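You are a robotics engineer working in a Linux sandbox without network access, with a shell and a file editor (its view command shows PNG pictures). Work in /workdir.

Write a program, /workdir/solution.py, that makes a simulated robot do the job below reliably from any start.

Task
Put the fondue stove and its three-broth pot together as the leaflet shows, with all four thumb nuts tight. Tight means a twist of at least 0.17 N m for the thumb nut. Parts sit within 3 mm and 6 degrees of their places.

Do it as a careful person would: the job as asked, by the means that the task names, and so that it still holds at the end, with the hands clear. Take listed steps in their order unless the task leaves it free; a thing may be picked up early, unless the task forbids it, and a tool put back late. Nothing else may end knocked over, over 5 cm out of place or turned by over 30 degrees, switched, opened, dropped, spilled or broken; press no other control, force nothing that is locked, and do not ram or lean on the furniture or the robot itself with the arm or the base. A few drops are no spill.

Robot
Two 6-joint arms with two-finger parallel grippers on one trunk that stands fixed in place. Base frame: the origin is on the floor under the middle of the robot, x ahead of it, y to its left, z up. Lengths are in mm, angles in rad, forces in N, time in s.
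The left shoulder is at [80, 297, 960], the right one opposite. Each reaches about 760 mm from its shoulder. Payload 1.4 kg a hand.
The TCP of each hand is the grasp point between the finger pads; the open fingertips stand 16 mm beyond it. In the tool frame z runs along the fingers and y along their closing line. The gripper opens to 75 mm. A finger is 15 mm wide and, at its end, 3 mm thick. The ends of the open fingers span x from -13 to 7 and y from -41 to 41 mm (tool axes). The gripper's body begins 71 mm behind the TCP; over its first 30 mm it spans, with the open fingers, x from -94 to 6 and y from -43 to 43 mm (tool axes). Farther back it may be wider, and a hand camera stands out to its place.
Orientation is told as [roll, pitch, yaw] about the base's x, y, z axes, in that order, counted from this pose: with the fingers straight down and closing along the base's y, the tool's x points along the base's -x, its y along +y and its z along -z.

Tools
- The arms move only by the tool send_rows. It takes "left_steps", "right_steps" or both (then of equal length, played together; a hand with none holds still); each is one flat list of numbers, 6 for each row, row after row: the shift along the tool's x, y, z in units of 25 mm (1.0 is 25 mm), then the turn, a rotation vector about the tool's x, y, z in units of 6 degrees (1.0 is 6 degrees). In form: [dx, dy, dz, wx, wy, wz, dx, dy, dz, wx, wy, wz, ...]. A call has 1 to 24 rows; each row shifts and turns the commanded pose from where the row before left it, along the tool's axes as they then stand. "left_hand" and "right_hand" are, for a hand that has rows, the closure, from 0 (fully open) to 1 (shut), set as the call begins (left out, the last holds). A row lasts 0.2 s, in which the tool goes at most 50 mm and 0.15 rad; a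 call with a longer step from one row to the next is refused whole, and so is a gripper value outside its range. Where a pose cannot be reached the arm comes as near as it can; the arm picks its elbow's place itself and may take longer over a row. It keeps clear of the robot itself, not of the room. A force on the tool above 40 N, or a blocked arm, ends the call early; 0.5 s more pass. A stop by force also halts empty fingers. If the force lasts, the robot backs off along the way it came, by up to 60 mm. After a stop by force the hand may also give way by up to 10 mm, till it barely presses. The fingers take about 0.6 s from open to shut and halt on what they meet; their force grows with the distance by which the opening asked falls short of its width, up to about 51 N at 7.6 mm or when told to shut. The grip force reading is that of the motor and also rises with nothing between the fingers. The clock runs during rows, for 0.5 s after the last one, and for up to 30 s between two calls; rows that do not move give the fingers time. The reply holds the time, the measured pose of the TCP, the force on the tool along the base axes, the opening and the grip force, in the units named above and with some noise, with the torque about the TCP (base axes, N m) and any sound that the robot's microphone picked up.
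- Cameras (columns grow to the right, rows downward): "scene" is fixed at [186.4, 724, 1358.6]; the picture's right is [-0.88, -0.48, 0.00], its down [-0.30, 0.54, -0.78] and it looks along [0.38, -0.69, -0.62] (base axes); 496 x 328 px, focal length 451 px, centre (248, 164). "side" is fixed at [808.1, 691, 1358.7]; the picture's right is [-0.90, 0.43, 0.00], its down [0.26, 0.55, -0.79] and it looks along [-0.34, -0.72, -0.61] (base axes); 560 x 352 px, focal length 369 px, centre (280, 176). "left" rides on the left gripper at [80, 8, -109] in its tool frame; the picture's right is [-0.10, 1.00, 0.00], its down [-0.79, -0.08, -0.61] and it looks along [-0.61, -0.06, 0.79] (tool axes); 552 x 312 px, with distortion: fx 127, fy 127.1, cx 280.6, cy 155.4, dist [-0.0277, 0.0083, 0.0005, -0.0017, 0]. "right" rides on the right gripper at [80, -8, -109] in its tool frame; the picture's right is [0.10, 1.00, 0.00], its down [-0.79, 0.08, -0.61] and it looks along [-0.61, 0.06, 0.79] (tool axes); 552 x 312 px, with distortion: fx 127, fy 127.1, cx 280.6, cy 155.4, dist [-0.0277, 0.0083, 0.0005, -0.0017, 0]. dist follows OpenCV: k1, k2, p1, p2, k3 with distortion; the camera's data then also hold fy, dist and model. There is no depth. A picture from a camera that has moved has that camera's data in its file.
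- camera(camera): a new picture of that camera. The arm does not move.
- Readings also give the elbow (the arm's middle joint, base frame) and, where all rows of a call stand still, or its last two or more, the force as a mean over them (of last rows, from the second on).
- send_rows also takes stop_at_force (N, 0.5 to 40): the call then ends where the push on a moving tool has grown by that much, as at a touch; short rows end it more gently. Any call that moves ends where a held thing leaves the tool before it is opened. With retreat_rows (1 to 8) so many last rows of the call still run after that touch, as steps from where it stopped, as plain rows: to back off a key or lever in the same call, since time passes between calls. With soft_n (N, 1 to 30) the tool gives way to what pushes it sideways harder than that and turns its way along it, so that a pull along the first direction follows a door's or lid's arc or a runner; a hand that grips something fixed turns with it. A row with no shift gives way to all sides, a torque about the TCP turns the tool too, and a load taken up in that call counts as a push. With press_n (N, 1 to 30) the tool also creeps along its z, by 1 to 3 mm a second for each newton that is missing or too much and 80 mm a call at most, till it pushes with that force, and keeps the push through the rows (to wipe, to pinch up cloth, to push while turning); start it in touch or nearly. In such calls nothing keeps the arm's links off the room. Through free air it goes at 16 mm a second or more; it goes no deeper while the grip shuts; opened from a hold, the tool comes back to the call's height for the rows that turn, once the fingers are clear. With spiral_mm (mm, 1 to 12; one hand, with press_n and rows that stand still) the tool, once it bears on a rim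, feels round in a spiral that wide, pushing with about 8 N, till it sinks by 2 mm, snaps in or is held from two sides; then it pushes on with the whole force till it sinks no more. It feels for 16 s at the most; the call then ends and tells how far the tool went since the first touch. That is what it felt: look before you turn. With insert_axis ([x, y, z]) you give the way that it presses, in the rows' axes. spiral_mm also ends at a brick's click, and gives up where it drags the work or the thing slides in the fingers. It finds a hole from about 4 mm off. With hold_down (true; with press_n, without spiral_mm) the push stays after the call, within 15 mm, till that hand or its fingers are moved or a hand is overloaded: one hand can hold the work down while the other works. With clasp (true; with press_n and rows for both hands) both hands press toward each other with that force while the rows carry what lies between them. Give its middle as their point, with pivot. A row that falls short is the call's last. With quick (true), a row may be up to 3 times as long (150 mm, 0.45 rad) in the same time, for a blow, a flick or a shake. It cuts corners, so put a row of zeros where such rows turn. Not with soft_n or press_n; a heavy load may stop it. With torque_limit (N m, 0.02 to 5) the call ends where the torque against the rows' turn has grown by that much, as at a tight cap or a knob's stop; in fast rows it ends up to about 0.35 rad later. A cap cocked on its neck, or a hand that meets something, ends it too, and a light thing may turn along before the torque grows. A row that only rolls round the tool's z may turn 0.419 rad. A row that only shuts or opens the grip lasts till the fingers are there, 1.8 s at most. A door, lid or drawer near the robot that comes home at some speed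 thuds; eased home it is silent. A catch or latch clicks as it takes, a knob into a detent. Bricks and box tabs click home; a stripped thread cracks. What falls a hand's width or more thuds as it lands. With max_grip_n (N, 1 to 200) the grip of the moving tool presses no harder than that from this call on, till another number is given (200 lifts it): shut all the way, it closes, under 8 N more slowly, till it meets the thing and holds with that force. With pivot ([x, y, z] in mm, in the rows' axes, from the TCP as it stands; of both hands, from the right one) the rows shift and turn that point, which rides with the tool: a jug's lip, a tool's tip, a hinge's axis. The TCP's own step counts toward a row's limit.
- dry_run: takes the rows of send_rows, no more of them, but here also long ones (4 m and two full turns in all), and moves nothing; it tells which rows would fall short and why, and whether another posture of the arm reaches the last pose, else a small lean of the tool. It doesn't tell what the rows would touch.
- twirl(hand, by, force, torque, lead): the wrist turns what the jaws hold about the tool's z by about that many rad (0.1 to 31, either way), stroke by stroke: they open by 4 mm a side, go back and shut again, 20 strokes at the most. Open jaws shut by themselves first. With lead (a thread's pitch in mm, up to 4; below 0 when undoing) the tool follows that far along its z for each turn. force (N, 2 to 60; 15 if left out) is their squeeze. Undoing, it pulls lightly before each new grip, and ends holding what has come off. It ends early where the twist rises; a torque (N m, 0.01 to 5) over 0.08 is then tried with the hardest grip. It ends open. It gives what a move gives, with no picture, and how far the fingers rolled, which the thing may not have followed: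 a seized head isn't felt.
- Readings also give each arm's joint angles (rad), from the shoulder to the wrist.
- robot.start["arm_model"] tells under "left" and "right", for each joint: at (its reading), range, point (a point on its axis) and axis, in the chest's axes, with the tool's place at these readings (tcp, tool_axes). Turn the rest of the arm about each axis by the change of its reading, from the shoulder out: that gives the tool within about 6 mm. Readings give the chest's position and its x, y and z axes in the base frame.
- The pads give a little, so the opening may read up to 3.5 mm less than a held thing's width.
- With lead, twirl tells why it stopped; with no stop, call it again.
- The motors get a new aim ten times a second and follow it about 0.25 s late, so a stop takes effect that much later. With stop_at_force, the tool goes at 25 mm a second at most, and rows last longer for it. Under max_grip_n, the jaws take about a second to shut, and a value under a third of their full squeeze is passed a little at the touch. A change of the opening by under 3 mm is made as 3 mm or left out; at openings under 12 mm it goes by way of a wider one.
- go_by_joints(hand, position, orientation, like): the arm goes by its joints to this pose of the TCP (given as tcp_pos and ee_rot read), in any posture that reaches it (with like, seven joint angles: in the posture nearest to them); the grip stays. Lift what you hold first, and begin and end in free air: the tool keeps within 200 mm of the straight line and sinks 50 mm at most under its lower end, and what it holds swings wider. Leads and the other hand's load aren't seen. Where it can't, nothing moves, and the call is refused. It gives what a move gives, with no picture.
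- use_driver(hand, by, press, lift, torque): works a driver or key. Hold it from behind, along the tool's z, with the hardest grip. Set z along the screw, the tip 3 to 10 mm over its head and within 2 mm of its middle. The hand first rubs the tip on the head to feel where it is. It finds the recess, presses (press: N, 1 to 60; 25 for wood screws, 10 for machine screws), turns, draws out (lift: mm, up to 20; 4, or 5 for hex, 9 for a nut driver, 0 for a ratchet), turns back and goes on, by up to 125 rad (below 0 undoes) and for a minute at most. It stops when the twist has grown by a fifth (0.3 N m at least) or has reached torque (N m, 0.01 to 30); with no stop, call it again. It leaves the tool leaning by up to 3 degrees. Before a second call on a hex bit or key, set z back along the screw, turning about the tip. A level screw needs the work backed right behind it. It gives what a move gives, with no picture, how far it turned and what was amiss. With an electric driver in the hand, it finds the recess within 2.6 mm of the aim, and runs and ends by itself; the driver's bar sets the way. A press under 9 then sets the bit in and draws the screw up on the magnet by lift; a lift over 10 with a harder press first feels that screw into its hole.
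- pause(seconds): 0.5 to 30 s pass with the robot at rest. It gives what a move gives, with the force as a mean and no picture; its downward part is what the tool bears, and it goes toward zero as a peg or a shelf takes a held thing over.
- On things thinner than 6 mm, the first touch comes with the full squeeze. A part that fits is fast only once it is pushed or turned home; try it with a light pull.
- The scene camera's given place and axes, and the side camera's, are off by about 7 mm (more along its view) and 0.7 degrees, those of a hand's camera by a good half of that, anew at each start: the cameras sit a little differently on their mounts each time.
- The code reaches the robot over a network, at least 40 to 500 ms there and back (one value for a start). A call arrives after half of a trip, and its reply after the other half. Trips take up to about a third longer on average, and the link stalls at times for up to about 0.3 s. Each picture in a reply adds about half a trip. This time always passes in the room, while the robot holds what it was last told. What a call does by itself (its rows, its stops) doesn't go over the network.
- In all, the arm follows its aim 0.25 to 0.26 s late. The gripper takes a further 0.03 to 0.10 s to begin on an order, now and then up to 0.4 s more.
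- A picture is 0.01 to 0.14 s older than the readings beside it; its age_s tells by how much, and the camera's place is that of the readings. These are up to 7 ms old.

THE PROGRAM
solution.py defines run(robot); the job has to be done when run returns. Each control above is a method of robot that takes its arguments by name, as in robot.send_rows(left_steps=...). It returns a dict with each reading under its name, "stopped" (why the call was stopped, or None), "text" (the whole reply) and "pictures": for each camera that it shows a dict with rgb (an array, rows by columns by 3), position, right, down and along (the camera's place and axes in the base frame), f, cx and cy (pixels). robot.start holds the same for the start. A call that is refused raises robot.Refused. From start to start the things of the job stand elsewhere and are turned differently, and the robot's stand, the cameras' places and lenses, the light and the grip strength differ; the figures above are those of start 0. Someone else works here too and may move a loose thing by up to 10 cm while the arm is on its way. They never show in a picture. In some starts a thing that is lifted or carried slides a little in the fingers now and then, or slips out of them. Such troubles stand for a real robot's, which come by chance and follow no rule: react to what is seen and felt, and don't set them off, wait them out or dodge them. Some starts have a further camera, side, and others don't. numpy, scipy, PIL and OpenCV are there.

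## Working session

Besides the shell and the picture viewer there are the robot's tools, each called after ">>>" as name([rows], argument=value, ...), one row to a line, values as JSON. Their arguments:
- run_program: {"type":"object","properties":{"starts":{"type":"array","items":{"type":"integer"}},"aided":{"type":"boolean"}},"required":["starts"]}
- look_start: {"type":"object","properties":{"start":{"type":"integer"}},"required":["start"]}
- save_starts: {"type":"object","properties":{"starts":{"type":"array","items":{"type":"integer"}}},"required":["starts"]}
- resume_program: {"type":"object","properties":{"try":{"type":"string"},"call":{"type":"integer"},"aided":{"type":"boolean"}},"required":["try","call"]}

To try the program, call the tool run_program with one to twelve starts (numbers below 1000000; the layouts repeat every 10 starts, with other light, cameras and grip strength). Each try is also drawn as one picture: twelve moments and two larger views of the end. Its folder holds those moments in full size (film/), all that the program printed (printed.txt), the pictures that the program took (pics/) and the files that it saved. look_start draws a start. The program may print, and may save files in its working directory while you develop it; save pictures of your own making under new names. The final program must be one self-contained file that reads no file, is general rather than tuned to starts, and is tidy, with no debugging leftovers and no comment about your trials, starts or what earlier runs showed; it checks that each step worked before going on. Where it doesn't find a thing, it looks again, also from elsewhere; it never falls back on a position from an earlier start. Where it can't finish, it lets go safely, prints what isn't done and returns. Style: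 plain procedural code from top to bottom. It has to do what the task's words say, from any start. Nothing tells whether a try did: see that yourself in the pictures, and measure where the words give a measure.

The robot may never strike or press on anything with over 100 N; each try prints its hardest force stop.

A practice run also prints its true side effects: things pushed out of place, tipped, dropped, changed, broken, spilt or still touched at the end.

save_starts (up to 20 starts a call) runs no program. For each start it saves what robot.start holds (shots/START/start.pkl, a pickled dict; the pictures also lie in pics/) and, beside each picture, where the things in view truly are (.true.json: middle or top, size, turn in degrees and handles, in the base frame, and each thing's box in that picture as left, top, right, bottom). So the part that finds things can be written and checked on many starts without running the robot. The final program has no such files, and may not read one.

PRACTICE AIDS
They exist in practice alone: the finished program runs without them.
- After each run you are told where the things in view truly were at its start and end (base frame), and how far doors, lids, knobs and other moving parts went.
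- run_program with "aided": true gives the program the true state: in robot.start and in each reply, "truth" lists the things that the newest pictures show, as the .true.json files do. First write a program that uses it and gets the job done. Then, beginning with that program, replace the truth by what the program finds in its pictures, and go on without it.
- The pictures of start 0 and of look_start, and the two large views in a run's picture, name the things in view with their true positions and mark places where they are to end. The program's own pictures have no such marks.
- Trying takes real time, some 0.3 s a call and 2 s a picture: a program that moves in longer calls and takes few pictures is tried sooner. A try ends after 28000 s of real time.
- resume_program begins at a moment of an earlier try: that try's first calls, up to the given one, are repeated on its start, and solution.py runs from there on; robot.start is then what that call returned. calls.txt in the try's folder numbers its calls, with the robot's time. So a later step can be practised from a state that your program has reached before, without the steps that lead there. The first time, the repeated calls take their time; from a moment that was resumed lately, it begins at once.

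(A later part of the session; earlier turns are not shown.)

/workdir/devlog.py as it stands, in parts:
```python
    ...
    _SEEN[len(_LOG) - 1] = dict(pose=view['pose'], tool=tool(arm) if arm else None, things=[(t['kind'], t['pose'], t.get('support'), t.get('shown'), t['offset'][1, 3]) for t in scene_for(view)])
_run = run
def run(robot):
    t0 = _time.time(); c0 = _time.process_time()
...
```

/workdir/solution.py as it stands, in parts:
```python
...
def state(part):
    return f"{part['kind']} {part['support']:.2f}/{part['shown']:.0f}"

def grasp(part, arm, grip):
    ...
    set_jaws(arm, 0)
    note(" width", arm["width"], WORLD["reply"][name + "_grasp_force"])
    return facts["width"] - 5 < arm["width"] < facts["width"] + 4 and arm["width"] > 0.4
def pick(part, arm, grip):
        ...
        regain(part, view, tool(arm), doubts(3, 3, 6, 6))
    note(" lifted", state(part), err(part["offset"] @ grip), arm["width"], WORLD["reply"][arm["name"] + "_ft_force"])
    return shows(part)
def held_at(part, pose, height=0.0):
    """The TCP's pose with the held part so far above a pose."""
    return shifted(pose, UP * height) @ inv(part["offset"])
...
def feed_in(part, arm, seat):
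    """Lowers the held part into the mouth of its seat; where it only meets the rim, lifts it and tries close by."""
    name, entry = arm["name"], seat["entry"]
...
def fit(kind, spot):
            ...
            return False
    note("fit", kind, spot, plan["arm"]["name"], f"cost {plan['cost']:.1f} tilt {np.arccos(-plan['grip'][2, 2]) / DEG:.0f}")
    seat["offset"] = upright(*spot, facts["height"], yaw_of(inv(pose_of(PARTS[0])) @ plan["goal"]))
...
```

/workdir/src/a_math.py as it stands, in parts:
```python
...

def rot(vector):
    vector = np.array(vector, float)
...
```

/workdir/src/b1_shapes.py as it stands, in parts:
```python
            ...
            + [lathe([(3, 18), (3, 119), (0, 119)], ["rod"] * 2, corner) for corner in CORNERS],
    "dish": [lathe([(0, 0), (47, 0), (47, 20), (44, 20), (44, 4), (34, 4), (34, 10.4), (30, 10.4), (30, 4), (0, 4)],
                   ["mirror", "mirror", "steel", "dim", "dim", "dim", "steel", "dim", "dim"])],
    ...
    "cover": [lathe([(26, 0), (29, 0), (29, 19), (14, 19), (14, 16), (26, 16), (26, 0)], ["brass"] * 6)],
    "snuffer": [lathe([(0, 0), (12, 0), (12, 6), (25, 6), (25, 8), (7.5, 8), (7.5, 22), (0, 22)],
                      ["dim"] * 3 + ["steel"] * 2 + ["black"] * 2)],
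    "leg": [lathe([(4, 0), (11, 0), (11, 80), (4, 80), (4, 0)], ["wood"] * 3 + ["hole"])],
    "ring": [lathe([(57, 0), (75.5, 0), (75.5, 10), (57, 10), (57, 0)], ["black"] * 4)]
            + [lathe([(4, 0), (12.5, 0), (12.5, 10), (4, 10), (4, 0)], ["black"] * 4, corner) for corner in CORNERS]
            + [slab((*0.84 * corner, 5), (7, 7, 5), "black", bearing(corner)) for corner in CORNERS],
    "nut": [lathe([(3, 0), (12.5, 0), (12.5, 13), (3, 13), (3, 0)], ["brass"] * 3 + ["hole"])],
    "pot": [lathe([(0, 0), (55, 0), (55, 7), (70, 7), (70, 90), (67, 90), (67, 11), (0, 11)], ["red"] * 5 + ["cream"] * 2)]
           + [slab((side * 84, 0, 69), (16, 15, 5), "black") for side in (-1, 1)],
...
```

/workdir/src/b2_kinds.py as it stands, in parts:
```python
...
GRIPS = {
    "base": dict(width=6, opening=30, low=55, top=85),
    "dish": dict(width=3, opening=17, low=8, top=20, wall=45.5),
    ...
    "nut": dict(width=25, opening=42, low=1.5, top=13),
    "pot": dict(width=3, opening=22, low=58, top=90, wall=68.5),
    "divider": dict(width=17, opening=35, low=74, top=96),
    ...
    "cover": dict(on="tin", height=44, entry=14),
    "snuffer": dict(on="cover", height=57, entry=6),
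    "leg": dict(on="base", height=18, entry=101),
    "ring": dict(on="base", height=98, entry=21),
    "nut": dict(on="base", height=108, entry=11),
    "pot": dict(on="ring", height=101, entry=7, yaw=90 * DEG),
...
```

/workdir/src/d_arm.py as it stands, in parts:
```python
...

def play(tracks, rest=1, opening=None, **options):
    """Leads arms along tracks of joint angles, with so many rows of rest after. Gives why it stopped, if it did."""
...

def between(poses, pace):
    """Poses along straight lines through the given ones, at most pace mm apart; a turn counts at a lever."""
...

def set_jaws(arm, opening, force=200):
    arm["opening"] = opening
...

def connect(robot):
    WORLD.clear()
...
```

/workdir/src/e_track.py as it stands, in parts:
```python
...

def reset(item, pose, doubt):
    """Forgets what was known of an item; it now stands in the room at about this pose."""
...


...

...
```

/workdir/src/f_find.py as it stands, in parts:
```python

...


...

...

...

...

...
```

View /workdir/v/m.png

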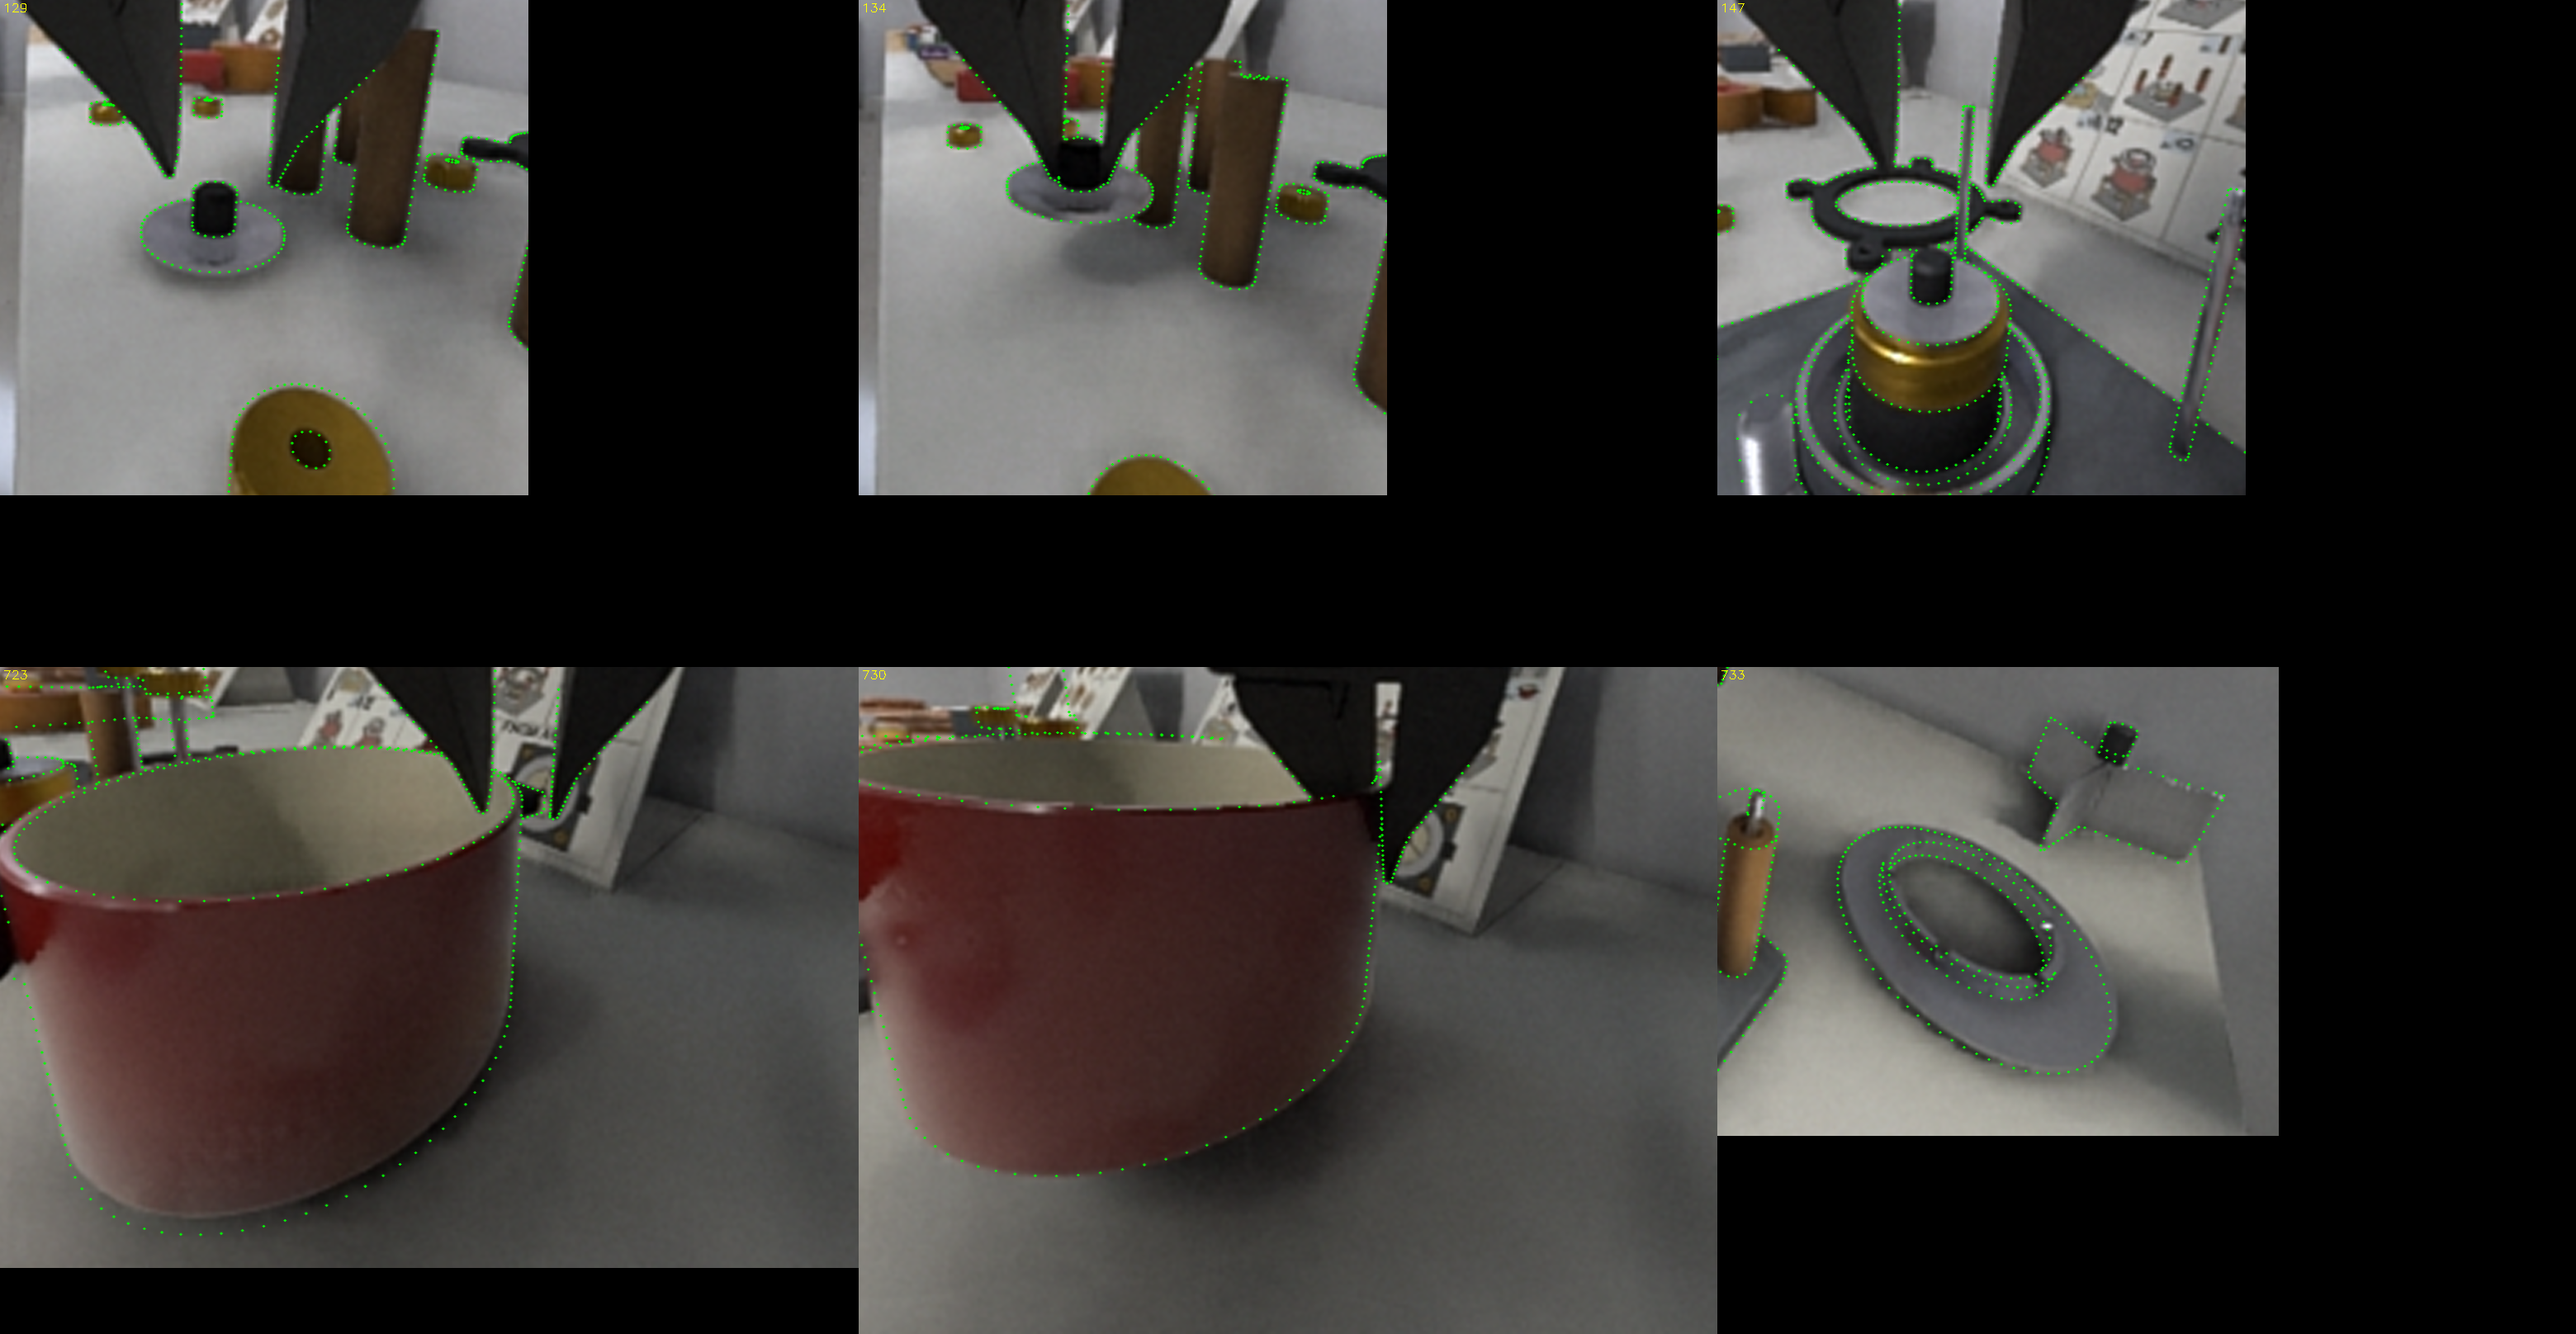

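```bash
cd /workdir && cp -r src src_v1 && python - <<'EOF'
import re
def sub(f,a,b,n=1):
    s=open(f).read();assert s.count(a)>=1,(f,a);open(f,'w').write(s.replace(a,b) if n==0 else s.replace(a,b,n))
f='src/b1_shapes.py'
sub(f,"(34, 10.4), (30, 10.4), (30, 4)","(34, 10), (30.5, 10), (30.5, 4)")
sub(f,"(12, 6), (25, 6), (25, 8), (7.5, 8)","(12, 4), (25, 6.5), (25, 8), (7.5, 8.5)")
sub(f,"[(4, 0), (11, 0), (11, 80), (4, 80), (4, 0)]","[(4.4, 0), (11, 0), (11, 80), (4.4, 80), (4.4, 0)]")
sub(f,"(75.5, 0), (75.5, 10)","(76, 0), (76, 10)")
sub(f,'[(3, 0), (12.5, 0), (12.5, 13), (3, 13), (3, 0)]','[(3, 0), (12.5, 0), (12.5, 12.6), (3, 13), (3, 0)]')
sub(f,'(55, 7), (70, 7), (70, 90), (67, 90), (67, 11), (0, 11)], ["red"] * 5','(55, 7), (66, 7), (70, 12), (70, 90), (67.5, 90), (67, 11), (0, 11)],\n                  ["red"] * 6')
f='src/b2_kinds.py'
sub(f,'"snuffer": dict(on="cover", height=57, entry=6)','"snuffer": dict(on="cover", height=59, entry=4)')
sub(f,'"nut": dict(on="base", height=108, entry=11)','"nut": dict(on="base", height=114.5, entry=4.5)')
sub(f,'"base": dict(width=6, opening=30, low=55, top=85)','"base": dict(width=6, opening=30, low=42, top=70)')
sub(f,'"pot": dict(width=3,','"pot": dict(width=4,')

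f='src/a_math.py'
sub(f,'''def rot(vector):''','''def check(condition, trouble):
    if not condition:
        raise RuntimeError(trouble)


def rot(vector):''')

f='src/d_arm.py'
s=open(f).read()
a=s.index('def play(');b=s.index('def between(')
s=s[:a]+'''def holding(arm):
    return arm["load"] is not None and abs(arm["width"] - arm["held"]) < max(0.6 * arm["held"], 0.5)


def play(tracks, opening=None, **options):
    """Leads arms along tracks of joint angles. Tells whether a limit on torque ended the move."""
    count = max(len(track) for track in tracks.values()) + 1
    for first in range(0, count, 24):
        orders = dict(options)
        for name, track in tracks.items():
            numbers = np.minimum(np.arange(first, min(first + 24, count)), len(track) - 1)
            orders[name + "_steps"] = rows_along(ARMS[name], np.asarray(track)[numbers])
            if opening is not None:
                ARMS[name]["opening"] = opening
                orders[name + "_hand"] = 1 - opening / 75
        reply = WORLD["robot"].send_rows(**orders)
        take_readings(reply)
        for name in tracks if reply["stopped"] or "out of reach" in reply["text"] else ():
            start_afresh(ARMS[name])
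        for name in tracks:
            check(not ARMS[name]["load"] or holding(ARMS[name]), f"a part slipped out of the {name} hand")
        if reply["stopped"]:
            check("torque" in reply["stopped"], reply["stopped"])
            return True
    return False


'''+s[b:]
a=s.index('def set_jaws(');b=s.index('def connect(')
s=s[:a]+'''def creep(arm, point, shift):
    """Shifts a point that rides with the hand by a few mm. Only the first three joints turn, as they stick least."""
    _, points, axes = forward(arm, arm["angles"] + arm["errors"])
    slopes = np.cross(axes[:3], point - points[:3])
    step = np.linalg.solve(slopes @ slopes.T + 100 * np.eye(3), slopes @ shift)
    step[(step * arm["way"][:3] < 0) & (np.abs(step) * norm(slopes) < 0.35)] = 0
    arm["aim"] = inverse(arm, arm["told"], arm["angles"])[0] - arm["lag"][0] - arm["lag"][1] * arm["way"]
    play({arm["name"]: [arm["aim"] + np.r_[step, 0, 0, 0]]})


def set_jaws(arm, opening):
    arm["opening"] = opening
    reply = WORLD["robot"].send_rows(**{arm["name"] + "_steps": [0.0] * 6, arm["name"] + "_hand": 1 - opening / 75})
    take_readings(reply)
    if reply["stopped"]:
        start_afresh(arm)


'''+s[b:]
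open(f,'w').write(s)

f='src/e_track.py'
sub(f,'''def reset(item, pose, doubt):
    """Forgets what was known of an item; it now stands in the room at about this pose."""
    item.update(carrier=None, offset=pose)
    WORLD["cov"][item["slot"]] = WORLD["cov"][:, item["slot"]] = 0
    loosen(item, doubt)
''','''def unsettle(part, doubt, about=None):
    """Adds to the doubt of a part's pose; it is told in the axes of about, or in upright ones at the part's middle."""
    about = frame(middle_of(part)) if about is None else about
    spread = inv(adjoint(pose_of(part))) @ adjoint(about) * doubt
    WORLD["cov"][np.ix_(part["slot"], part["slot"])] += spread @ spread.T


def reset(part, pose, doubt):
    """Forgets what was known of a part; it now rests in the room at about this pose."""
    part.update(carrier=None, offset=pose, found=True)
    WORLD["cov"][part["slot"]] = WORLD["cov"][:, part["slot"]] = 0
    unsettle(part, doubt)
''')
sub(f,'''def motion_of(item):''','''def middle_of(part):
    return apply(pose_of(part), part["shape"][0]["middle"])


def motion_of(item):''')

f='src/f_find.py'
s=open(f).read()
a=s.index('def yaws_of(');b=s.index('def named(')
s=s[:a]+'''def yaws_of(period, step):
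    return np.arange(-period / 2, period / 2, step) * DEG if period else [0]


def seek(part, views, low, high, rest, period):
    """Yields again and again the best score and pose that are left for a part in the attitude rest."""
    foot, body = KINDS[part["kind"]]["foot"], part["shape"][:1]
    plain = "profile" in body[0] and lean_of(rest) < 0.1
    shifts = lattice(low, high, 4)
    scores = np.max([vote(views, body, upright(0, 0, 0, yaw) @ rest, shifts) for yaw in yaws_of(0 if plain else period, 12)], 0)
    while True:
        for other in PARTS:
            if other["found"] and abs(pose_of(other)[2, 3] - rest[2, 3]) < 14:
                scores[norm(shifts[:, :2] - middle_of(other)[:2]) < foot + KINDS[other["kind"]]["foot"] - 6] = 0
        best, left = (0.0, rest), scores.copy()
        for _ in range(5):
            peak, rough = shifts[left.argmax()], left.max()
            if rough <= 0.7 * best[0]:
                break
            left[norm(shifts - peak) < 20] = 0
            near = peak + lattice((-4, -4), (4, 4), 4 / 3)
            rough = vote(views, body, rest, near).max() if plain else rough
            for yaw in yaws_of(period, 5):
                pose = upright(0, 0, 0, yaw) @ rest
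                fine = (vote(views, part["shape"], pose, near) + rough) / 2
                if fine.max() > best[0]:
                    best = fine.max(), shifted(pose, near[fine.argmax()])
        yield best


'''+s[b:]
a=s.index('def find(');b=s.index('def recall(')
s=s[:a]+'''def find(parts, views, least="likely", doubt=3, patch=ROOM, fallen=False):
    """Seeks parts on a patch of the table in all the views together; fallen lets a leg lie on its side."""
    for part in parts:
        part["found"] = False
    for view in views if parts else ():
        prepare(view)
    seekers = {part["kind"]: [seek(part, views, *patch, STANDING, KINDS[part["kind"]]["period"])]
               + [seek(part, views, *patch, LYING, 180)] * (fallen and part["kind"] == "leg") for part in parts}
    for part in parts:
        part["score"], pose = max((next(seeker) for seeker in seekers[part["kind"]]), key=lambda pair: pair[0])
        if part["score"] > KINDS[part["kind"]][least]:
            reset(part, pose, doubts(doubt, 0.02, 0.01, 4))


'''+s[b:]
s=s.replace('''finding parts

''','''finding parts

STANDING = upright(0, 0, TABLE)
LYING = frame((-40, 0, TABLE + 11), rot((0, 90 * DEG, 0)))

''',1)
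open(f,'w').write(s)

f='src/h_survey.py'
s=open(f).read()
a=s.index('def shows(')
s=s[:a]+'''def shows(part):
    return part["shown"] > 4 and part["support"] > 0.3


def regain(part, view, doubt, pivot=None):
    """Where a part fits a view badly, tries whether it has shifted or turned by more than its edges can be followed."""
    if part["shown"] < 4 or part["support"] > 0.7:
        return
    support, cov, items = part["support"], WORLD["cov"].copy(), [dict(item) for item in WORLD["items"]]
    pivot, dice = frame(middle_of(part) if pivot is None else pivot), np.random.default_rng(0)
    for scale in (1, 0.5, 0.25):
        things = scene_for(view)
        edges = expected_edges(view, things, [k for k, thing in enumerate(things) if thing is part], 4)
        moves = nudged(pivot, dice.normal(size=(1500, 6)) * doubt * scale) @ inv(pivot)
        points = edges["world"][:, None, None] @ np.swapaxes(moves[:, :3, :3], 1, 2)
        strength = edge_strength(view, edges, project(view, points[:, :, 0] + moves[:, :3, 3]), 1 + scale)
        best = moves[(edges["worth"] @ np.clip(strength, 0, 0.25)).argmax()]
        part["offset"] = inv(pose_of(part["carrier"])) @ best @ pose_of(part)
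    unsettle(part, doubt / 2, pivot)
    digest(view, (3, 2, 2))
    note("  regain", part["kind"], f"{support:.2f} {part['support']:.2f}")
    if part["support"] < support + 0.12:
        WORLD["cov"] = cov
        for item, before in zip(WORLD["items"], items):
            item.update(before)
        move_view(view, pose_of(view["camera"]))


def find_near(part, views):
    place = middle_of(part)[:2]
    find([part], views, "sure", patch=(place - 130, place + 130), fallen=True)
    note("  find near", part["kind"], f"{part['score']:.2f}", middle_of(part)[:2] - place, f"lean {lean_of(pose_of(part)) / DEG:.0f}")


def review(view):
    """Follows up the loose parts that should show plainly in a view and don't."""
    for part in known_parts():
        if not part["carrier"] and part["shown"] > 15 and part["support"] < 0.15:
            find_near(part, [view])
            part["found"] = True


def search():
    """Looks all over the table for the parts whose places aren't known."""
    views = []
    for places in STATIONS:
        for name, place in zip(SIDES, places):
            if missing():
                travel(ARMS[name], station(*place), 75)
                views.append(look(name, WIDE))
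        if missing():
            parts = missing()
            find(parts, recall(views), "likely" if places is STATIONS[-1] else "sure", fallen=True)
            note("  search", [(part["kind"], round(part["score"], 2), middle_of(part).round().tolist()) for part in parts])
'''
s=s.replace("digest(view, (7, 6, 5, 4, 3, 2, 2))","digest(view, WIDE)").replace('''HOMES = ''','''WIDE = (7, 6, 5, 4, 3, 2, 2)
HOMES = ''').replace('''"found": False}''','''"found": False, "seat": None}''')
open(f,'w').write(s)

f='src/g_plan.py'
s=open(f).read()
a=s.index('def grips_of(');b=s.index('def route(')
s=s[:a]+'''def grips_of(grip, tilts=TILTS):
    """The ways to hold a part, as TCP poses in its frame: by course, tilt and side."""
    course, tilt, side = np.meshgrid(COURSES, tilts, [-1, 1] if "wall" in grip else [0], indexing="ij")
    bite = 16 - min((grip["top"] - grip["low"]) / 2, 14)
    place = np.stack([-bite * np.sin(tilt) - np.cos(tilt), side * grip.get("wall", 0),
                      grip["low"] + 16 * np.cos(tilt) + 7 * np.abs(np.sin(tilt))], -1)
    return frame(axes=rot(np.multiply.outer(course, UP))) @ frame(place, aimed(0, tilt))


HOLDS = {kind: grips_of(grip) for kind, grip in GRIPS.items()}
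LYING_HOLDS = grips_of(dict(low=52, top=63), np.radians([-80, -70, -60, -50, -40, -30, 30, 40, 50, 60, 65, 70]))


def lying(part):
    return part["kind"] == "leg" and abs(pose_of(part)[2, 2]) < 0.6


def known_parts(*but):
    return [part for part in PARTS if part["found"] and not any(part is other for other in but)]


def pick_costs(part, holds, opening=None, without=None):
    """By arm, the cost of each way to take hold of a part where it is. Ways that have failed there cost more."""
    poses = pose_of(part) @ holds
    extra = 0.6 * (np.arccos(-poses[..., 2, 2]) - 0.35) ** 2
    for failed in WORLD["failed"]:
        extra += 2 * np.exp(-(norm((poses - failed)[..., :3, 3]) / 25) ** 2 - (norm((poses - failed)[..., :3, 2]) / 0.25) ** 2)
    return {name: pose_costs(arm, poses, opening or GRIPS[part["kind"]]["opening"], known_parts(without), part, 45) + extra
            for name, arm in ARMS.items()}


def place_costs(part, holds, goal, rise):
    """By arm, the cost of each way to hold a part at a goal."""
    return {name: pose_costs(arm, goal @ holds, GRIPS[part["kind"]]["opening"], known_parts(part), part, rise)
            for name, arm in ARMS.items()}


def least(costs):
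    return min(cost.min() for cost in costs.values())


def cheapest(plans):
    return min(plans, key=lambda plan: plan["cost"], default={"cost": np.inf})


def best_transfer(part, holds, picks, places, goal, period):
    """The cheapest grip that serves at both ends; the goal may be turned by any multiple of the period."""
    plans = []
    for name, place in places.items():
        for turn in range(0, len(COURSES), max(period // 10, 1)):
            cost = picks[name] + np.roll(place, -turn, 0)
            plans.append({"cost": cost.min(), "part": part, "arm": ARMS[name], "goal": goal @ upright(0, 0, 0, COURSES[turn]),
                          "grip": holds[np.unravel_index(cost.argmin(), cost.shape)]})
    return cheapest(plans)


'''+s[b:]
a=s.index('def free_spots(')
s=s[:a]+'''def room_round(places, *but):
    """How far places on the table are from the nearest part."""
    return cKDTree(np.concatenate([apply(pose_of(other), SKINS[other["kind"]])[:, :2]
                                   for other in known_parts(*but)])).query(places[:, :2])[0]


def free_spots(part, reach, cost_of):
    """A few places on the table with so much room round them, well apart and the cheapest first."""
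    spots = lattice(*WORLD["patch"], 10)[:, :2]
    spots = spots[(spots @ WORLD["hull"][:, :2].T + WORLD["hull"][:, 2]).max(1) < -0.7 * reach]
    room = room_round(spots, part) - reach
    costs = np.where(room > 8, cost_of(spots) + 3 * np.exp(-room / 30), np.inf)
    chosen = []
    while len(chosen) < 8 and np.isfinite(costs.min()):
        chosen.append(spots[costs.argmin()])
        costs[norm(spots - chosen[-1]) < 55] = np.inf
    return [np.r_[spot, 0] for spot in chosen]


def reach_of(part):
    return norm(SKINS[part["kind"]][:, :2]).max()


def stretch_cost(spots, costs):
    """A rough cost for getting at spots with the arm that has the best of the given costs."""
    arm = ARMS[min(costs, key=lambda name: costs[name].min())]
    return ((norm(spots - arm["points"][0, :2]) - 400) / 150) ** 2


def best_relay(part, picks, places, goal):
    """The cheapest way to set a part down at a spot from which another grip takes it on to its goal."""
    holds, period, plans = HOLDS[part["kind"]], KINDS[part["kind"]]["period"], []
    for spot in free_spots(part, reach_of(part), lambda spots: stretch_cost(spots, picks) + stretch_cost(spots, places)):
        there = place_costs(part, holds, shifted(STANDING, spot), 45)
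        for turn in range(period // 10 or 1):
            turned = {name: np.roll(cost, -turn, 0) for name, cost in there.items()}
            plans.append(best_transfer(part, holds, picks, turned, upright(*spot, COURSES[turn]) @ STANDING, period))
            plans[-1]["cost"] += best_transfer(part, holds, turned, places, goal, period)["cost"] + 1
    return cheapest(plans)


def best_clearing(part):
    """The cheapest way to take away a neighbour that keeps the hands from a part."""
    place, plans = middle_of(part)[:2], []
    for other in known_parts(part):
        if on_stove(other) or lying(other) or norm(middle_of(other)[:2] - place) > 170 + reach_of(other):
            continue
        freed, holds = least(pick_costs(part, HOLDS[part["kind"]], without=other)), HOLDS[other["kind"]]
        picks = pick_costs(other, holds) if np.isfinite(freed) else None
        for spot in free_spots(other, reach_of(other), lambda spots: stretch_cost(spots, picks)
                               + 20 * np.exp(-norm(spots - place) / 80))[:3] if picks else ():
            goal = shifted(STANDING, spot)
            plans.append(best_transfer(other, holds, picks, place_costs(other, holds, goal, 45), goal, 0))
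            plans[-1]["cost"] += freed
    return cheapest(plans)


def best_righting(leg):
    """The cheapest way to stand a fallen leg up; failing that, to lay it where and how that can be done."""
    ends = [leg["offset"], leg["offset"] @ frame((0, 0, 80), rot((np.pi, 0, 0)))]
    plans = []
    for end in ends:
        leg["offset"] = end
        picks = pick_costs(leg, LYING_HOLDS)
        for spot in free_spots(leg, 42, lambda spots: stretch_cost(spots, picks))[:5] if np.isfinite(least(picks)) else ():
            upright_costs = place_costs(leg, LYING_HOLDS, shifted(STANDING, spot), 45)
            plans.append({**best_transfer(leg, LYING_HOLDS, picks, upright_costs, shifted(STANDING, spot), 0), "end": end})
            for yaw in COURSES[::3] if not np.isfinite(plans[-1]["cost"]) else ():
                goal = upright(*spot, yaw) @ LYING
                there = place_costs(leg, LYING_HOLDS, goal, 45)
                plans.append({**best_transfer(leg, LYING_HOLDS, picks, there, goal, 0), "end": end})
                plans[-1]["cost"] += best_transfer(leg, LYING_HOLDS, there, upright_costs, goal, 0)["cost"] + 10
    plan = cheapest(plans)
    leg["offset"] = plan.get("end", ends[0])
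    WORLD["cov"][leg["slot"]] = WORLD["cov"][:, leg["slot"]] = 0
    unsettle(leg, doubts(4, 0.1, 0.1, 4))
    return plan


def best_strokes(nut):
    """The arm, the first grip and the angle of the strokes that turn a nut on its rod farthest for the least cost."""
    plans = []
    for name, cost in place_costs(nut, HOLDS["nut"], pose_of(nut), 30).items():
        for count in range(3, 14):
            mean = np.mean([np.roll(cost, k, 0) for k in range(count)], 0) + 25 / count + 2 * TILTS[:, None] ** 2
            plans.append({"cost": mean.min(), "arm": ARMS[name], "span": COURSES[count - 1],
                          "grip": HOLDS["nut"][np.unravel_index(mean.argmin(), mean.shape)]})
    return cheapest(plans)
'''
open(f,'w').write(s)
EOF
cat > src/i_work.py <<'EOF'

# ---------------------------------------------------------------- handling parts


def lead(arm, goal, opening=None):
    """Takes a hand to a pose in free air."""
    for _ in range(3):
        way = route(arm, goal)
        check(way, f"there is no way for the {arm['name']} hand")
        glide({arm["name"]: way}, opening=opening)
        if norm(gap(goal, tool(arm)) * LEVER) < 40:
            return
    check(False, f"the {arm['name']} hand falls short")


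def send_home(arm):
    home = station(*HOMES[arm["name"]])
    if norm(gap(home, tool(arm)) * LEVER) > 40:
        lead(arm, home)


def travel(arm, goal, opening=None):
    """Takes a hand to a pose in free air; the other hand goes out of its way first, unless it grips something."""
    for other in ARMS.values():
        if other is not arm and other["opening"] > 0:
            send_home(other)
    lead(arm, goal, opening)


def rise(arm, height):
    """Lifts a hand straight up, as far as it can follow."""
    poses = shifted(tool(arm), np.outer(np.linspace(height, 0, 8), UP))
    glide({arm["name"]: [poses[np.argmax(solve(arm, poses, arm["angles"])[1] < 1)]]}, pace=12)


def state(part):
    return f"{part['kind']} {part['support']:.2f}/{part['shown']:.0f}"


def grasp(part, arm, grip, opening):
    """Brings the open fingers round a part, guided by the hand's camera, and shuts them on it."""
    facts, name = GRIPS[part["kind"]], arm["name"]
    travel(arm, shifted(pose_of(part) @ grip, UP * 45), opening)
    for height in (min(facts["top"] - facts["low"] + 4, 30), 0):
        before = pose_of(part)
        unsettle(part, doubts(4, 0, 0, 4) if height else doubts(1, 0, 0, 1))
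        view = look(name, WIDE)
        regain(part, view, doubts(5, 0, 0, 5))
        note(" hover", state(part), gap(pose_of(part), before)[[0, 1, 5]] * [1, 1, 1 / DEG])
        review(view)
        if not shows(part) and np.allclose(pose_of(part), before, atol=20):
            find_near(part, [view])
        check(shows(part) and part["found"] and norm(gap(pose_of(part), before) * LEVER) < 40, f"the {part['kind']} has moved")
        goal = shifted(pose_of(part) @ grip, UP * height)
        glide({name: [goal]}, pace=10)
        check(gap(tool(arm), goal)[2] < 5, f"the fingers don't get round the {part['kind']}")
        settle(arm, goal, 2 if height else 1.5, 2)
    note(" at", err(inv(grip) @ inv(pose_of(part)) @ tool(arm)))
    set_jaws(arm, 0)
    arm["held"] = arm["width"]
    note(" width", arm["width"], WORLD["reply"][name + "_grasp_force"])
    check(max(facts["width"] - 5, 0.4) < arm["width"] < facts["width"] + 4, f"the grip on the {part['kind']} is not right")


def look_at_load(arm, slide, droop=0.2):
    """Looks how the held part sits; it may have slid down between the pads, swung in them or drooped to one side."""
    part, pose = arm["load"], tool(arm)
    unsettle(part, slide * np.array([0.3, 0.1, 1, droop * DEG, 1.3 * DEG, 0.3 * DEG]), upright(*pose[:3, 3], bearing(pose[:3, 1]) - 90 * DEG))
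    view = look(arm["name"], WIDE if slide > 1 else (4, 3, 2, 2))
    regain(part, view, doubts(3, 4, 6, 4), pose[:3, 3])
    return view


def pick(part, arm, grip):
    WORLD["failed"].append(pose_of(part) @ grip)
    grasp(part, arm, grip, GRIPS[part["kind"]]["opening"])
    aside = (inv(tool(arm)) @ pose_of(part) @ grip)[1, 3]
    part["offset"] = inv(pose_of(part["carrier"])) @ shifted(pose_of(part), -aside * tool(arm)[:3, 1])
    unsettle(part, doubts(1, 0.2, 0.5, 1))
    view = look(arm["name"])
    regain(part, view, doubts(2, 1, 4, 6), tool(arm)[:3, 3])
    part["came_from"], part["seat"] = pose_of(part), None
    hand_over(part, arm)
    arm["load"] = part
    note(" shut", state(part), err(part["offset"] @ grip))
    arm["lag_cov"][:, 0, 0] += (0.3 * DEG) ** 2
    rise(arm, 35)
    look_at_load(arm, 1.5, 1.5 if "wall" in GRIPS[part["kind"]] else 0.3)
    note(" lifted", state(part), err(part["offset"] @ grip), arm["width"], WORLD["reply"][arm["name"] + "_ft_force"])


def held_at(part, pose, height=0.0):
    """The TCP's pose with the held part so far above a pose."""
    return shifted(pose, UP * height) @ inv(part["offset"])


def steer(arm, place):
    """Brings the foot of the held part very close to a place."""
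    for _ in range(6):
        foot = pose_of(arm["load"])[:3, 3]
        if norm((place - foot) * [1, 1, 0.4]) < 0.5:
            break
        creep(arm, foot, place - foot)


def sink(arm, place, depth, firmness=2.2):
    """Lowers the held part from a place in small steps, till it is stopped or has gone so deep. Gives where its foot is."""
    foot, owed = pose_of(arm["load"])[:3, 3], 0
    while owed < firmness and foot[2] > place[2] - depth:
        aside = (place - foot)[:2] * (foot[2] > place[2] - 2.5)
        creep(arm, foot, np.r_[aside, -1.8])
        above, foot = foot, pose_of(arm["load"])[:3, 3]
        owed = 0.75 * owed + 1.8 - (above - foot)[2]
    return foot


def let_go(arm, opening):
    """Takes the push off the fingers, opens them and lifts them away."""
    glide({arm["name"]: [shifted(tool(arm), UP * 0.3)]}, free=False)
    if arm["load"]:
        hand_over(arm["load"], None)
    arm["load"] = None
    set_jaws(arm, opening)
    arm["lag_cov"][:, 0, 0] += (0.3 * DEG) ** 2
    rise(arm, 42)


def set_down(arm, spot):
    """Stands or lays the held part at a spot."""
    part = arm["load"]
    travel(arm, held_at(part, spot, 30))
    look_at_load(arm, 1.5)
    glide({arm["name"]: [held_at(part, spot, 5)]}, pace=10)
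    sink(arm, spot[:3, 3] + 5 * UP, 14)
    let_go(arm, GRIPS[part["kind"]]["opening"])
    reset(part, shifted(spot, (pose_of(part) - spot)[:3, 3] * [1, 1, 0]), doubts(3, 0.1, 0.1, 3))
    view = look(arm["name"], WIDE)
    regain(part, view, doubts(5, 0, 0, 5))
    note(" parked", state(part), err(inv(spot) @ pose_of(part)))
    if not shows(part):
        find_near(part, [view])


def tow(part):
    """Drags a part that lies just out of reach nearer. The fingers pinch its wall aslant, which swings it in."""
    facts, plans = GRIPS[part["kind"]], []
    holds = grips_of({**facts, "low": facts["top"] - 8})
    sides = np.array([-1, 1])
    for slant in np.radians([15, 25, 35, 45]):
        pinches = frame(heading(COURSES[:, None, None] + sides * 90 * DEG) * facts["wall"])
        slanted = pinches @ frame(axes=rot(np.outer(-slant * sides, UP))) @ inv(pinches) @ holds
        opening = facts["opening"] + 14 * np.tan(slant)
        for name, cost in pick_costs(part, slanted, opening).items():
            plans.append({"cost": cost.min() + 3 * slant, "arm": ARMS[name], "opening": opening,
                          "grip": slanted[np.unravel_index(cost.argmin(), cost.shape)]})
    plan = cheapest(plans)
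    check(np.isfinite(plan["cost"]), f"the {part['kind']} is out of reach")
    arm = plan["arm"]
    note("tow", part["kind"], arm["name"], f"cost {plan['cost']:.1f} opening {plan['opening']:.0f}")
    WORLD["failed"].append(pose_of(part) @ plan["grip"])
    grasp(part, arm, plan["grip"], plan["opening"])
    pull = 15 * heading(bearing(arm["points"][0] - tool(arm)[:3, 3]))
    glide({arm["name"]: [shifted(tool(arm), pull)]}, pace=5, free=False)
    let_go(arm, facts["opening"])
    part["found"] = False
    find_near(part, [look(arm["name"], WIDE)])


def draw_base():
    """Pulls the base a little nearer by its front rods, if its back rods are hard to reach and the way is free."""
    base = PARTS[0]
    goal = upright(*WORLD["first_place"] - (45, 0, 0))
    rods = apply(pose_of(base), np.c_[CORNERS, np.zeros(4)])[:, :2]
    stretch = np.min([norm(rods - arm["points"][0, :2]) for arm in ARMS.values()], 0).max()
    swept = np.concatenate([apply(pose, SKINS["base"]) for pose in between([pose_of(base), goal], 10)])
    if stretch < 640 or norm(gap(goal, pose_of(base))[:2]) < 20 or room_round(swept, *filter(on_stove, PARTS)).min() < 6:
        return
    grips = {}
    for name, side in SIDES.items():
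        holds = shifted(HOLDS["base"], (-67, 67 * side, 0))
        cost = pick_costs(base, holds)[name] + pose_costs(ARMS[name], goal @ holds, 30, known_parts(*filter(on_stove, PARTS)), base, 45)
        cost[side * np.sin(COURSES) > -0.3] = np.inf
        if not np.isfinite(cost.min()):
            return
        grips[name] = holds[np.unravel_index(cost.argmin(), cost.shape)]
    note("draw base", f"{stretch:.0f}", err(pose_of(base)))
    for name, grip in grips.items():
        grasp(base, ARMS[name], grip, GRIPS["base"]["opening"])
    start = pose_of(base)
    before = {name: tool(arm) for name, arm in ARMS.items()}
    glide({name: [goal @ inv(start) @ pose] for name, pose in before.items()}, pace=4, free=False)
    moved = np.mean([gap(tool(arm), before[name])[:3] for name, arm in ARMS.items()], 0)
    base["offset"] = shifted(start, moved * [1, 1, 0])
    unsettle(base, doubts(4, 0, 0, 2))
    for arm in ARMS.values():
        let_go(arm, GRIPS["base"]["opening"])
        regain(base, look(arm["name"], WIDE), doubts(5, 0, 0, 3))
    note(" drawn", state(base), moved, err(pose_of(base)))


# ---------------------------------------------------------------- putting the stove together


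def place_of(seat):
    """The pose that a seat asks of its part; in a stack, as near to the stove's axis as the part below allows."""
    pose = pose_of(PARTS[0]) @ seat["offset"]
    if seat["on"] != "base":
        pose[:2, 3] += 0.7 * (pose_of(named(seat["on"])[0]) - pose)[:2, 3]
    return pose


def look_at_stove(arm, doubt):
    """Looks where the base has slid to, and how the held part sits."""
    unsettle(PARTS[0], doubts(doubt, 0, 0, doubt / 2.5))
    view = look_at_load(arm, doubt / 2) if arm["load"] else look(arm["name"], WIDE)
    regain(PARTS[0], view, doubts(5, 0, 0, 3))
    return view


def feed_in(arm, seat):
    """Lowers the held part into the mouth of its seat; where it only meets the rim, lifts it and tries close by."""
    part, entry = arm["load"], seat["entry"]
    offsets = lattice((-5, -5), (5, 5), 0.25)
    sight = heading(bearing(pose_of(part)[:3, 3] - pose_of(CAMERAS[arm["name"]])[:3, 3]))
    chances = (1 + norm(offsets - 0.35 * np.outer(offsets @ sight, sight)) ** 2 / 2.5) ** -3
    for attempt in range(18):
        if attempt % 3 == 0:
            settle(arm, held_at(part, place_of(seat), entry + 6), 1.3, 3)
            look_at_stove(arm, 1)
            settle(arm, held_at(part, place_of(seat), entry + 5), 1.6, 2)
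        mouth = place_of(seat)[:3, 3] + UP * entry
        aim = offsets[ndimage.gaussian_filter(chances.reshape(41, 41), 3).argmax()]
        steer(arm, mouth + aim + 3 * UP)
        above = pose_of(part)[:3, 3] - mouth
        reached = sink(arm, mouth + aim + 3 * UP, 8.5, 2.2 + 0.08 * attempt) - mouth
        note(" peck", state(part), aim[:2], above, reached, gap(pose_of(part), place_of(seat))[3:] / DEG)
        if reached[2] < -min(3.5, 0.5 * entry):
            return
        chances *= 1 - 0.8 * np.exp(-0.5 * (norm(offsets[:, :2] - reached[:2]) / 1.0) ** 4)
        creep(arm, mouth + reached, 3.5 * UP)
    check(False, f"the {part['kind']} doesn't go into its seat")


def sits(part, seat):
    """Whether a part showed in its seat in the last picture."""
    off = gap(pose_of(part), place_of(seat))
    turn = abs(off[5]) if KINDS[part["kind"]]["period"] else 0
    return shows(part) and norm(off[:2]) < 3 and abs(off[2]) < 3 and norm(off[3:5]) < 4.5 * DEG and turn < 4 * DEG


def put(arm, seat):
    """Carries the held part to its seat, lets it down and makes sure that it sits there."""
    part, base = arm["load"], PARTS[0]
    travel(arm, held_at(part, place_of(seat), seat["entry"] + 18))
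    view = look_at_stove(arm, 3)
    note(" over", state(part), state(base), err(inv(place_of(seat)) @ pose_of(part)))
    if base["shown"] > 30 and not shows(base):
        find_near(base, [view])
        check(False, "the base has moved")
    feed_in(arm, seat)
    if seat["entry"] > 12:
        glide({arm["name"]: [held_at(part, place_of(seat), 4)]}, pace=7, free=False)
    sink(arm, place_of(seat)[:3, 3] + 20 * UP, 28)
    note(" down", gap(pose_of(part), place_of(seat)) / [1, 1, 1, DEG, DEG, DEG], WORLD["reply"][arm["name"] + "_ft_force"])
    let_go(arm, GRIPS[part["kind"]]["opening"])
    hand_over(part, base)
    believe(part, place_of(seat), doubts(3, 2, 2, 20))
    unsettle(part, doubts(1.5, 1.5, 2, 2))
    regain(part, look_at_stove(arm, 1.5), doubts(4, 4, 4, 4))
    note(" left", state(part), gap(pose_of(part), place_of(seat)) / [1, 1, 1, DEG, DEG, DEG], state(base), err(pose_of(base))[[0, 1, 5]])
    part["found"] = shows(part)
    check(sits(part, seat), f"the {part['kind']} doesn't sit in its place")
    part["seat"] = seat


def arc(nut, grip, start, end, step):
    """The TCP's poses as it goes clockwise round a nut, from the angle start to end."""
    count = int(abs(end - start) / step) + 1
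    return [pose_of(nut) @ upright(0, 0, 1.5, -angle) @ grip for angle in np.linspace(start, end, count + 1)[1:]]


def tighten(nut):
    """Runs a nut down its thread, stroke by stroke, till two strokes in a row are stopped by its twist."""
    plan = best_strokes(nut)
    check(np.isfinite(plan["cost"]), "no hand can turn a nut")
    arm, grip, name = plan["arm"], plan["grip"], plan["arm"]["name"]
    note("tighten", name, f"span {plan['span'] / DEG:.0f} tilt {np.arccos(-grip[2, 2]) / DEG:.0f} cost {plan['cost']:.1f}")
    travel(arm, shifted(pose_of(nut) @ grip, UP * 30), 38)
    turned, unseen, angle, stops = 0, np.inf, 0, 0
    while stops < 2:
        check(turned < 10 * 2 * np.pi, "a nut doesn't get tight")
        if unseen > 100 * DEG:
            unsettle(nut, doubts(0.1, 0.5, 0.1, 0))
            regain(nut, look_at_stove(arm, 2), doubts(2, 3, 2, 0))
            note("  seen", f"{turned / 2 / np.pi:.1f}", state(nut), err(nut["offset"])[:3], state(PARTS[0]), err(pose_of(PARTS[0]))[[0, 1, 5]])
            unseen = 0
        way_back = arc(nut, grip, angle, 0, 7.5 * DEG)
        glide({name: way_back}, pace=40 if angle else 10)
        settle(arm, way_back[-1], 2, 2)
        set_jaws(arm, 20)
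        nut["found"] = 21 < arm["width"] < 29
        check(nut["found"], "a nut has left its rod")
        before = tool(arm)
        stopped = glide({name: arc(nut, grip, 0, plan["span"], (1.5 if stops else 5) * DEG)}, free=False, torque_limit=0.25)
        angle = -gap(tool(arm), before)[5]
        note("  stroke", f"{angle / DEG:.0f}", arm["width"], WORLD["reply"][name + "_grasp_force"], WORLD["reply"][name + "_moment"][2], WORLD["reply"][name + "_ft_force"])
        stops = (stops + 1 if angle < 20 * DEG else 1) if stopped else 0
        turned, unseen = turned + angle, unseen + angle
        nut["offset"] = shifted(nut["offset"], -UP * angle / (2 * np.pi))
        set_jaws(arm, 38)
    rise(arm, 40)
    unsettle(nut, doubts(0.1, 1, 0.1, 0))
    look_at_stove(arm, 2)
    note(" tight", f"{turned / 2 / np.pi:.2f}", state(nut), err(nut["offset"])[:3])
    check(nut["offset"][2, 3] < SEATS["nut"]["height"] - 3.5, "a nut is stuck on its thread")


def advance(seat):
    """Does the next thing toward filling a seat: fits a part, or first makes that possible."""
    kind, goal = seat["kind"], place_of(seat)
    parts = [part for part in named(kind) if part["found"] and not part["seat"]]
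    parts = [part for part in parts if on_stove(part)] or [part for part in parts if not lying(part)] or parts
    check(parts, f"no {kind} is to be seen")
    if lying(parts[0]):
        plan = best_righting(parts[0])
    else:
        holds = HOLDS[kind]
        places = place_costs(parts[0], holds, goal, seat["entry"] + 18)
        picks = [pick_costs(part, holds) for part in parts]
        plan = cheapest({**best_transfer(part, holds, costs, places, goal, KINDS[kind]["period"]), "last": True}
                        for part, costs in zip(parts, picks))
        costs, part = min(zip(picks, parts), key=lambda pair: least(pair[0]))
        if plan["cost"] > 7 and np.isfinite(least(costs)):
            plan = cheapest([plan, best_relay(part, costs, places, goal)])
        if not np.isfinite(least(costs)):
            plan = cheapest(best_clearing(part) for part in parts)
            if not np.isfinite(plan["cost"]) and "wall" in GRIPS[kind]:
                return tow(part)
    check(np.isfinite(plan["cost"]), f"no grip takes the {kind} to its place")
    note("fit" if "last" in plan else "relay", plan["part"]["kind"], plan["goal"][:2, 3], plan["arm"]["name"], f"cost {plan['cost']:.1f} tilt {np.arccos(-plan['grip'][2, 2]) / DEG:.0f}")
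    pick(plan["part"], plan["arm"], plan["grip"])
    if "last" in plan:
        seat["offset"] = seat["offset"] @ inv(goal) @ plan["goal"]
        put(plan["arm"], seat)
    else:
        set_down(plan["arm"], plan["goal"])


def recover():
    """After a mishap: puts back what is still held, frees the hands and looks for what is lost."""
    for arm in ARMS.values():
        part = arm["load"]
        if holding(arm):
            rise(arm, 20 + max(0, TABLE + 125 - pose_of(part)[2, 3]) * (norm(middle_of(part)[:2] - middle_of(PARTS[0])[:2]) < 120))
            set_down(arm, part["came_from"])
        elif part:
            hand_over(part, None)
            arm["load"], part["found"] = None, False
            rise(arm, 40)
            views = [look(arm["name"], WIDE)]
            travel(arm, (station(*HOMES[arm["name"]]) + 0)[:], 75)
            views.append(look(arm["name"], WIDE))
            find_near(part, views)
        elif arm["opening"] < 75 and tool(arm)[2, 3] < TABLE + 240:
            let_go(arm, max(arm["opening"], min(arm["width"] + 16, 75)))
    search()


def filled_by(seat):
    return next((part for part in PARTS if part["seat"] is seat and part["found"]), None)


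def fill(seat):
    """Gets a seat filled, and a nut tight, in spite of mishaps. Tells whether that worked."""
    calm = not missing()
    for _ in range(10):
        try:
            if not calm:
                recover()
            if seat["kind"] != "nut" and not any(leg["seat"] for leg in named("leg")):
                draw_base()
            if not filled_by(seat):
                advance(seat)
            if filled_by(seat):
                if seat["kind"] == "nut":
                    tighten(filled_by(seat))
                WORLD["failed"].clear()
                return True
            calm = not missing()
        except (RuntimeError, WORLD["robot"].Refused) as trouble:
            note("TROUBLE", trouble)
            calm = False
    return False


def list_seats():
    return [{**facts, "kind": kind, "done": False, "offset": upright(*spot, facts["height"], facts.get("yaw", 0))}
            for kind, facts in SEATS.items() for spot in (CORNERS if KINDS[kind]["count"] > 1 else [(0, 0)])]


def assemble():
    for seat in WORLD["seats"]:
        seat["done"] = seat["done"] or fill(seat)
        if not seat["done"]:
            break
EOF
cat > z_run.py <<'EOF'


def begin(robot):
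    connect(robot)
    start_tracking(robot.start)
    survey()
    WORLD.update(seats=list_seats(), failed=[], first_place=pose_of(PARTS[0])[:3, 3])


def run(robot):
    begin(robot)
    assemble()
    for arm in ARMS.values():
        send_home(arm)
    undone = [seat["kind"] for seat in WORLD["seats"] if not seat["done"]]
    print("Not done: " + ", ".join(undone) if undone else "The stove is put together.")
EOF
python - <<'EOF'
s=open('/workdir/devlog.py').read()
s=s.replace("_run = run\n",'''_fill = fill
def fill(seat):
    if _LOG[-1][0] != 'start': _pickle.dump(({k: v for k, v in WORLD.items() if k not in ('robot', 'reply')}, ARMS, CAMERAS, PARTS), open(f'state_{len(_LOG) - 1 + _BASE}.pkl', 'wb'))
    return _fill(seat)
_BASE = 0; _STATE = None
#STATE
if _STATE:
    import base64 as _b64, zlib as _z
    def begin(robot):
        w, a, c, p = _pickle.loads(_z.decompress(_b64.b64decode(_STATE)))
        WORLD.update(w, robot=robot); ARMS.update(a); CAMERAS.update(c); PARTS[:] = p
        for part in PARTS: part['shape'] = SHAPES[part['kind']]
        for seat in WORLD['seats']:
            if not seat['done']: seat.update(SEATS[seat['kind']]); seat['offset'][2, 3] = seat['height']
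_run = run
''')
open('/workdir/devlog.py','w').write(s)
EOF
cat > mk.sh <<'EOF'
# mk.sh [run file] [state file to resume from]
cd /workdir; cat src/*.py ${1:-z_run.py} devlog.py > solution.py
if [ -n "$2" ]; then python - "$2" <<'PY'
import sys,base64,zlib,re
f=sys.argv[1];s=open('solution.py').read()
open('solution.py','w').write(s.replace('#STATE',"_BASE = %s; _STATE = %r"%(re.search(r'state_(\d+)',f)[1],base64.b64encode(zlib.compress(open(f,'rb').read())).decode())))
PY
fi
python -m pyflakes solution.py 2>/dev/null | grep -v redefinition | head; python -c "import solution"
EOF
bash mk.sh; grep -h " width" runs/010_start*/notes.txt | awk '{printf "%s ", $3}'; python txt.py 010_start6 715 | cut -c1-900
```

```text
3.2 56.8 48.8 56.8 14.4 20.8 19.6 20.8 20.8 18.4 24.0 23.6 4.8 17.2 3.1 57.0 48.6 56.5 14.3 19.4 19.4 19.4 19.4 19.8 23.8 715 send_rows {'torque_limit': 0.3, 'right_steps': 19} | right joints allow a turn about the tool's z of: [1.047, -3.142] / stopped in row 19 (right hand): the torque grew by the amount asked; the commanded pose is now the measured one
```

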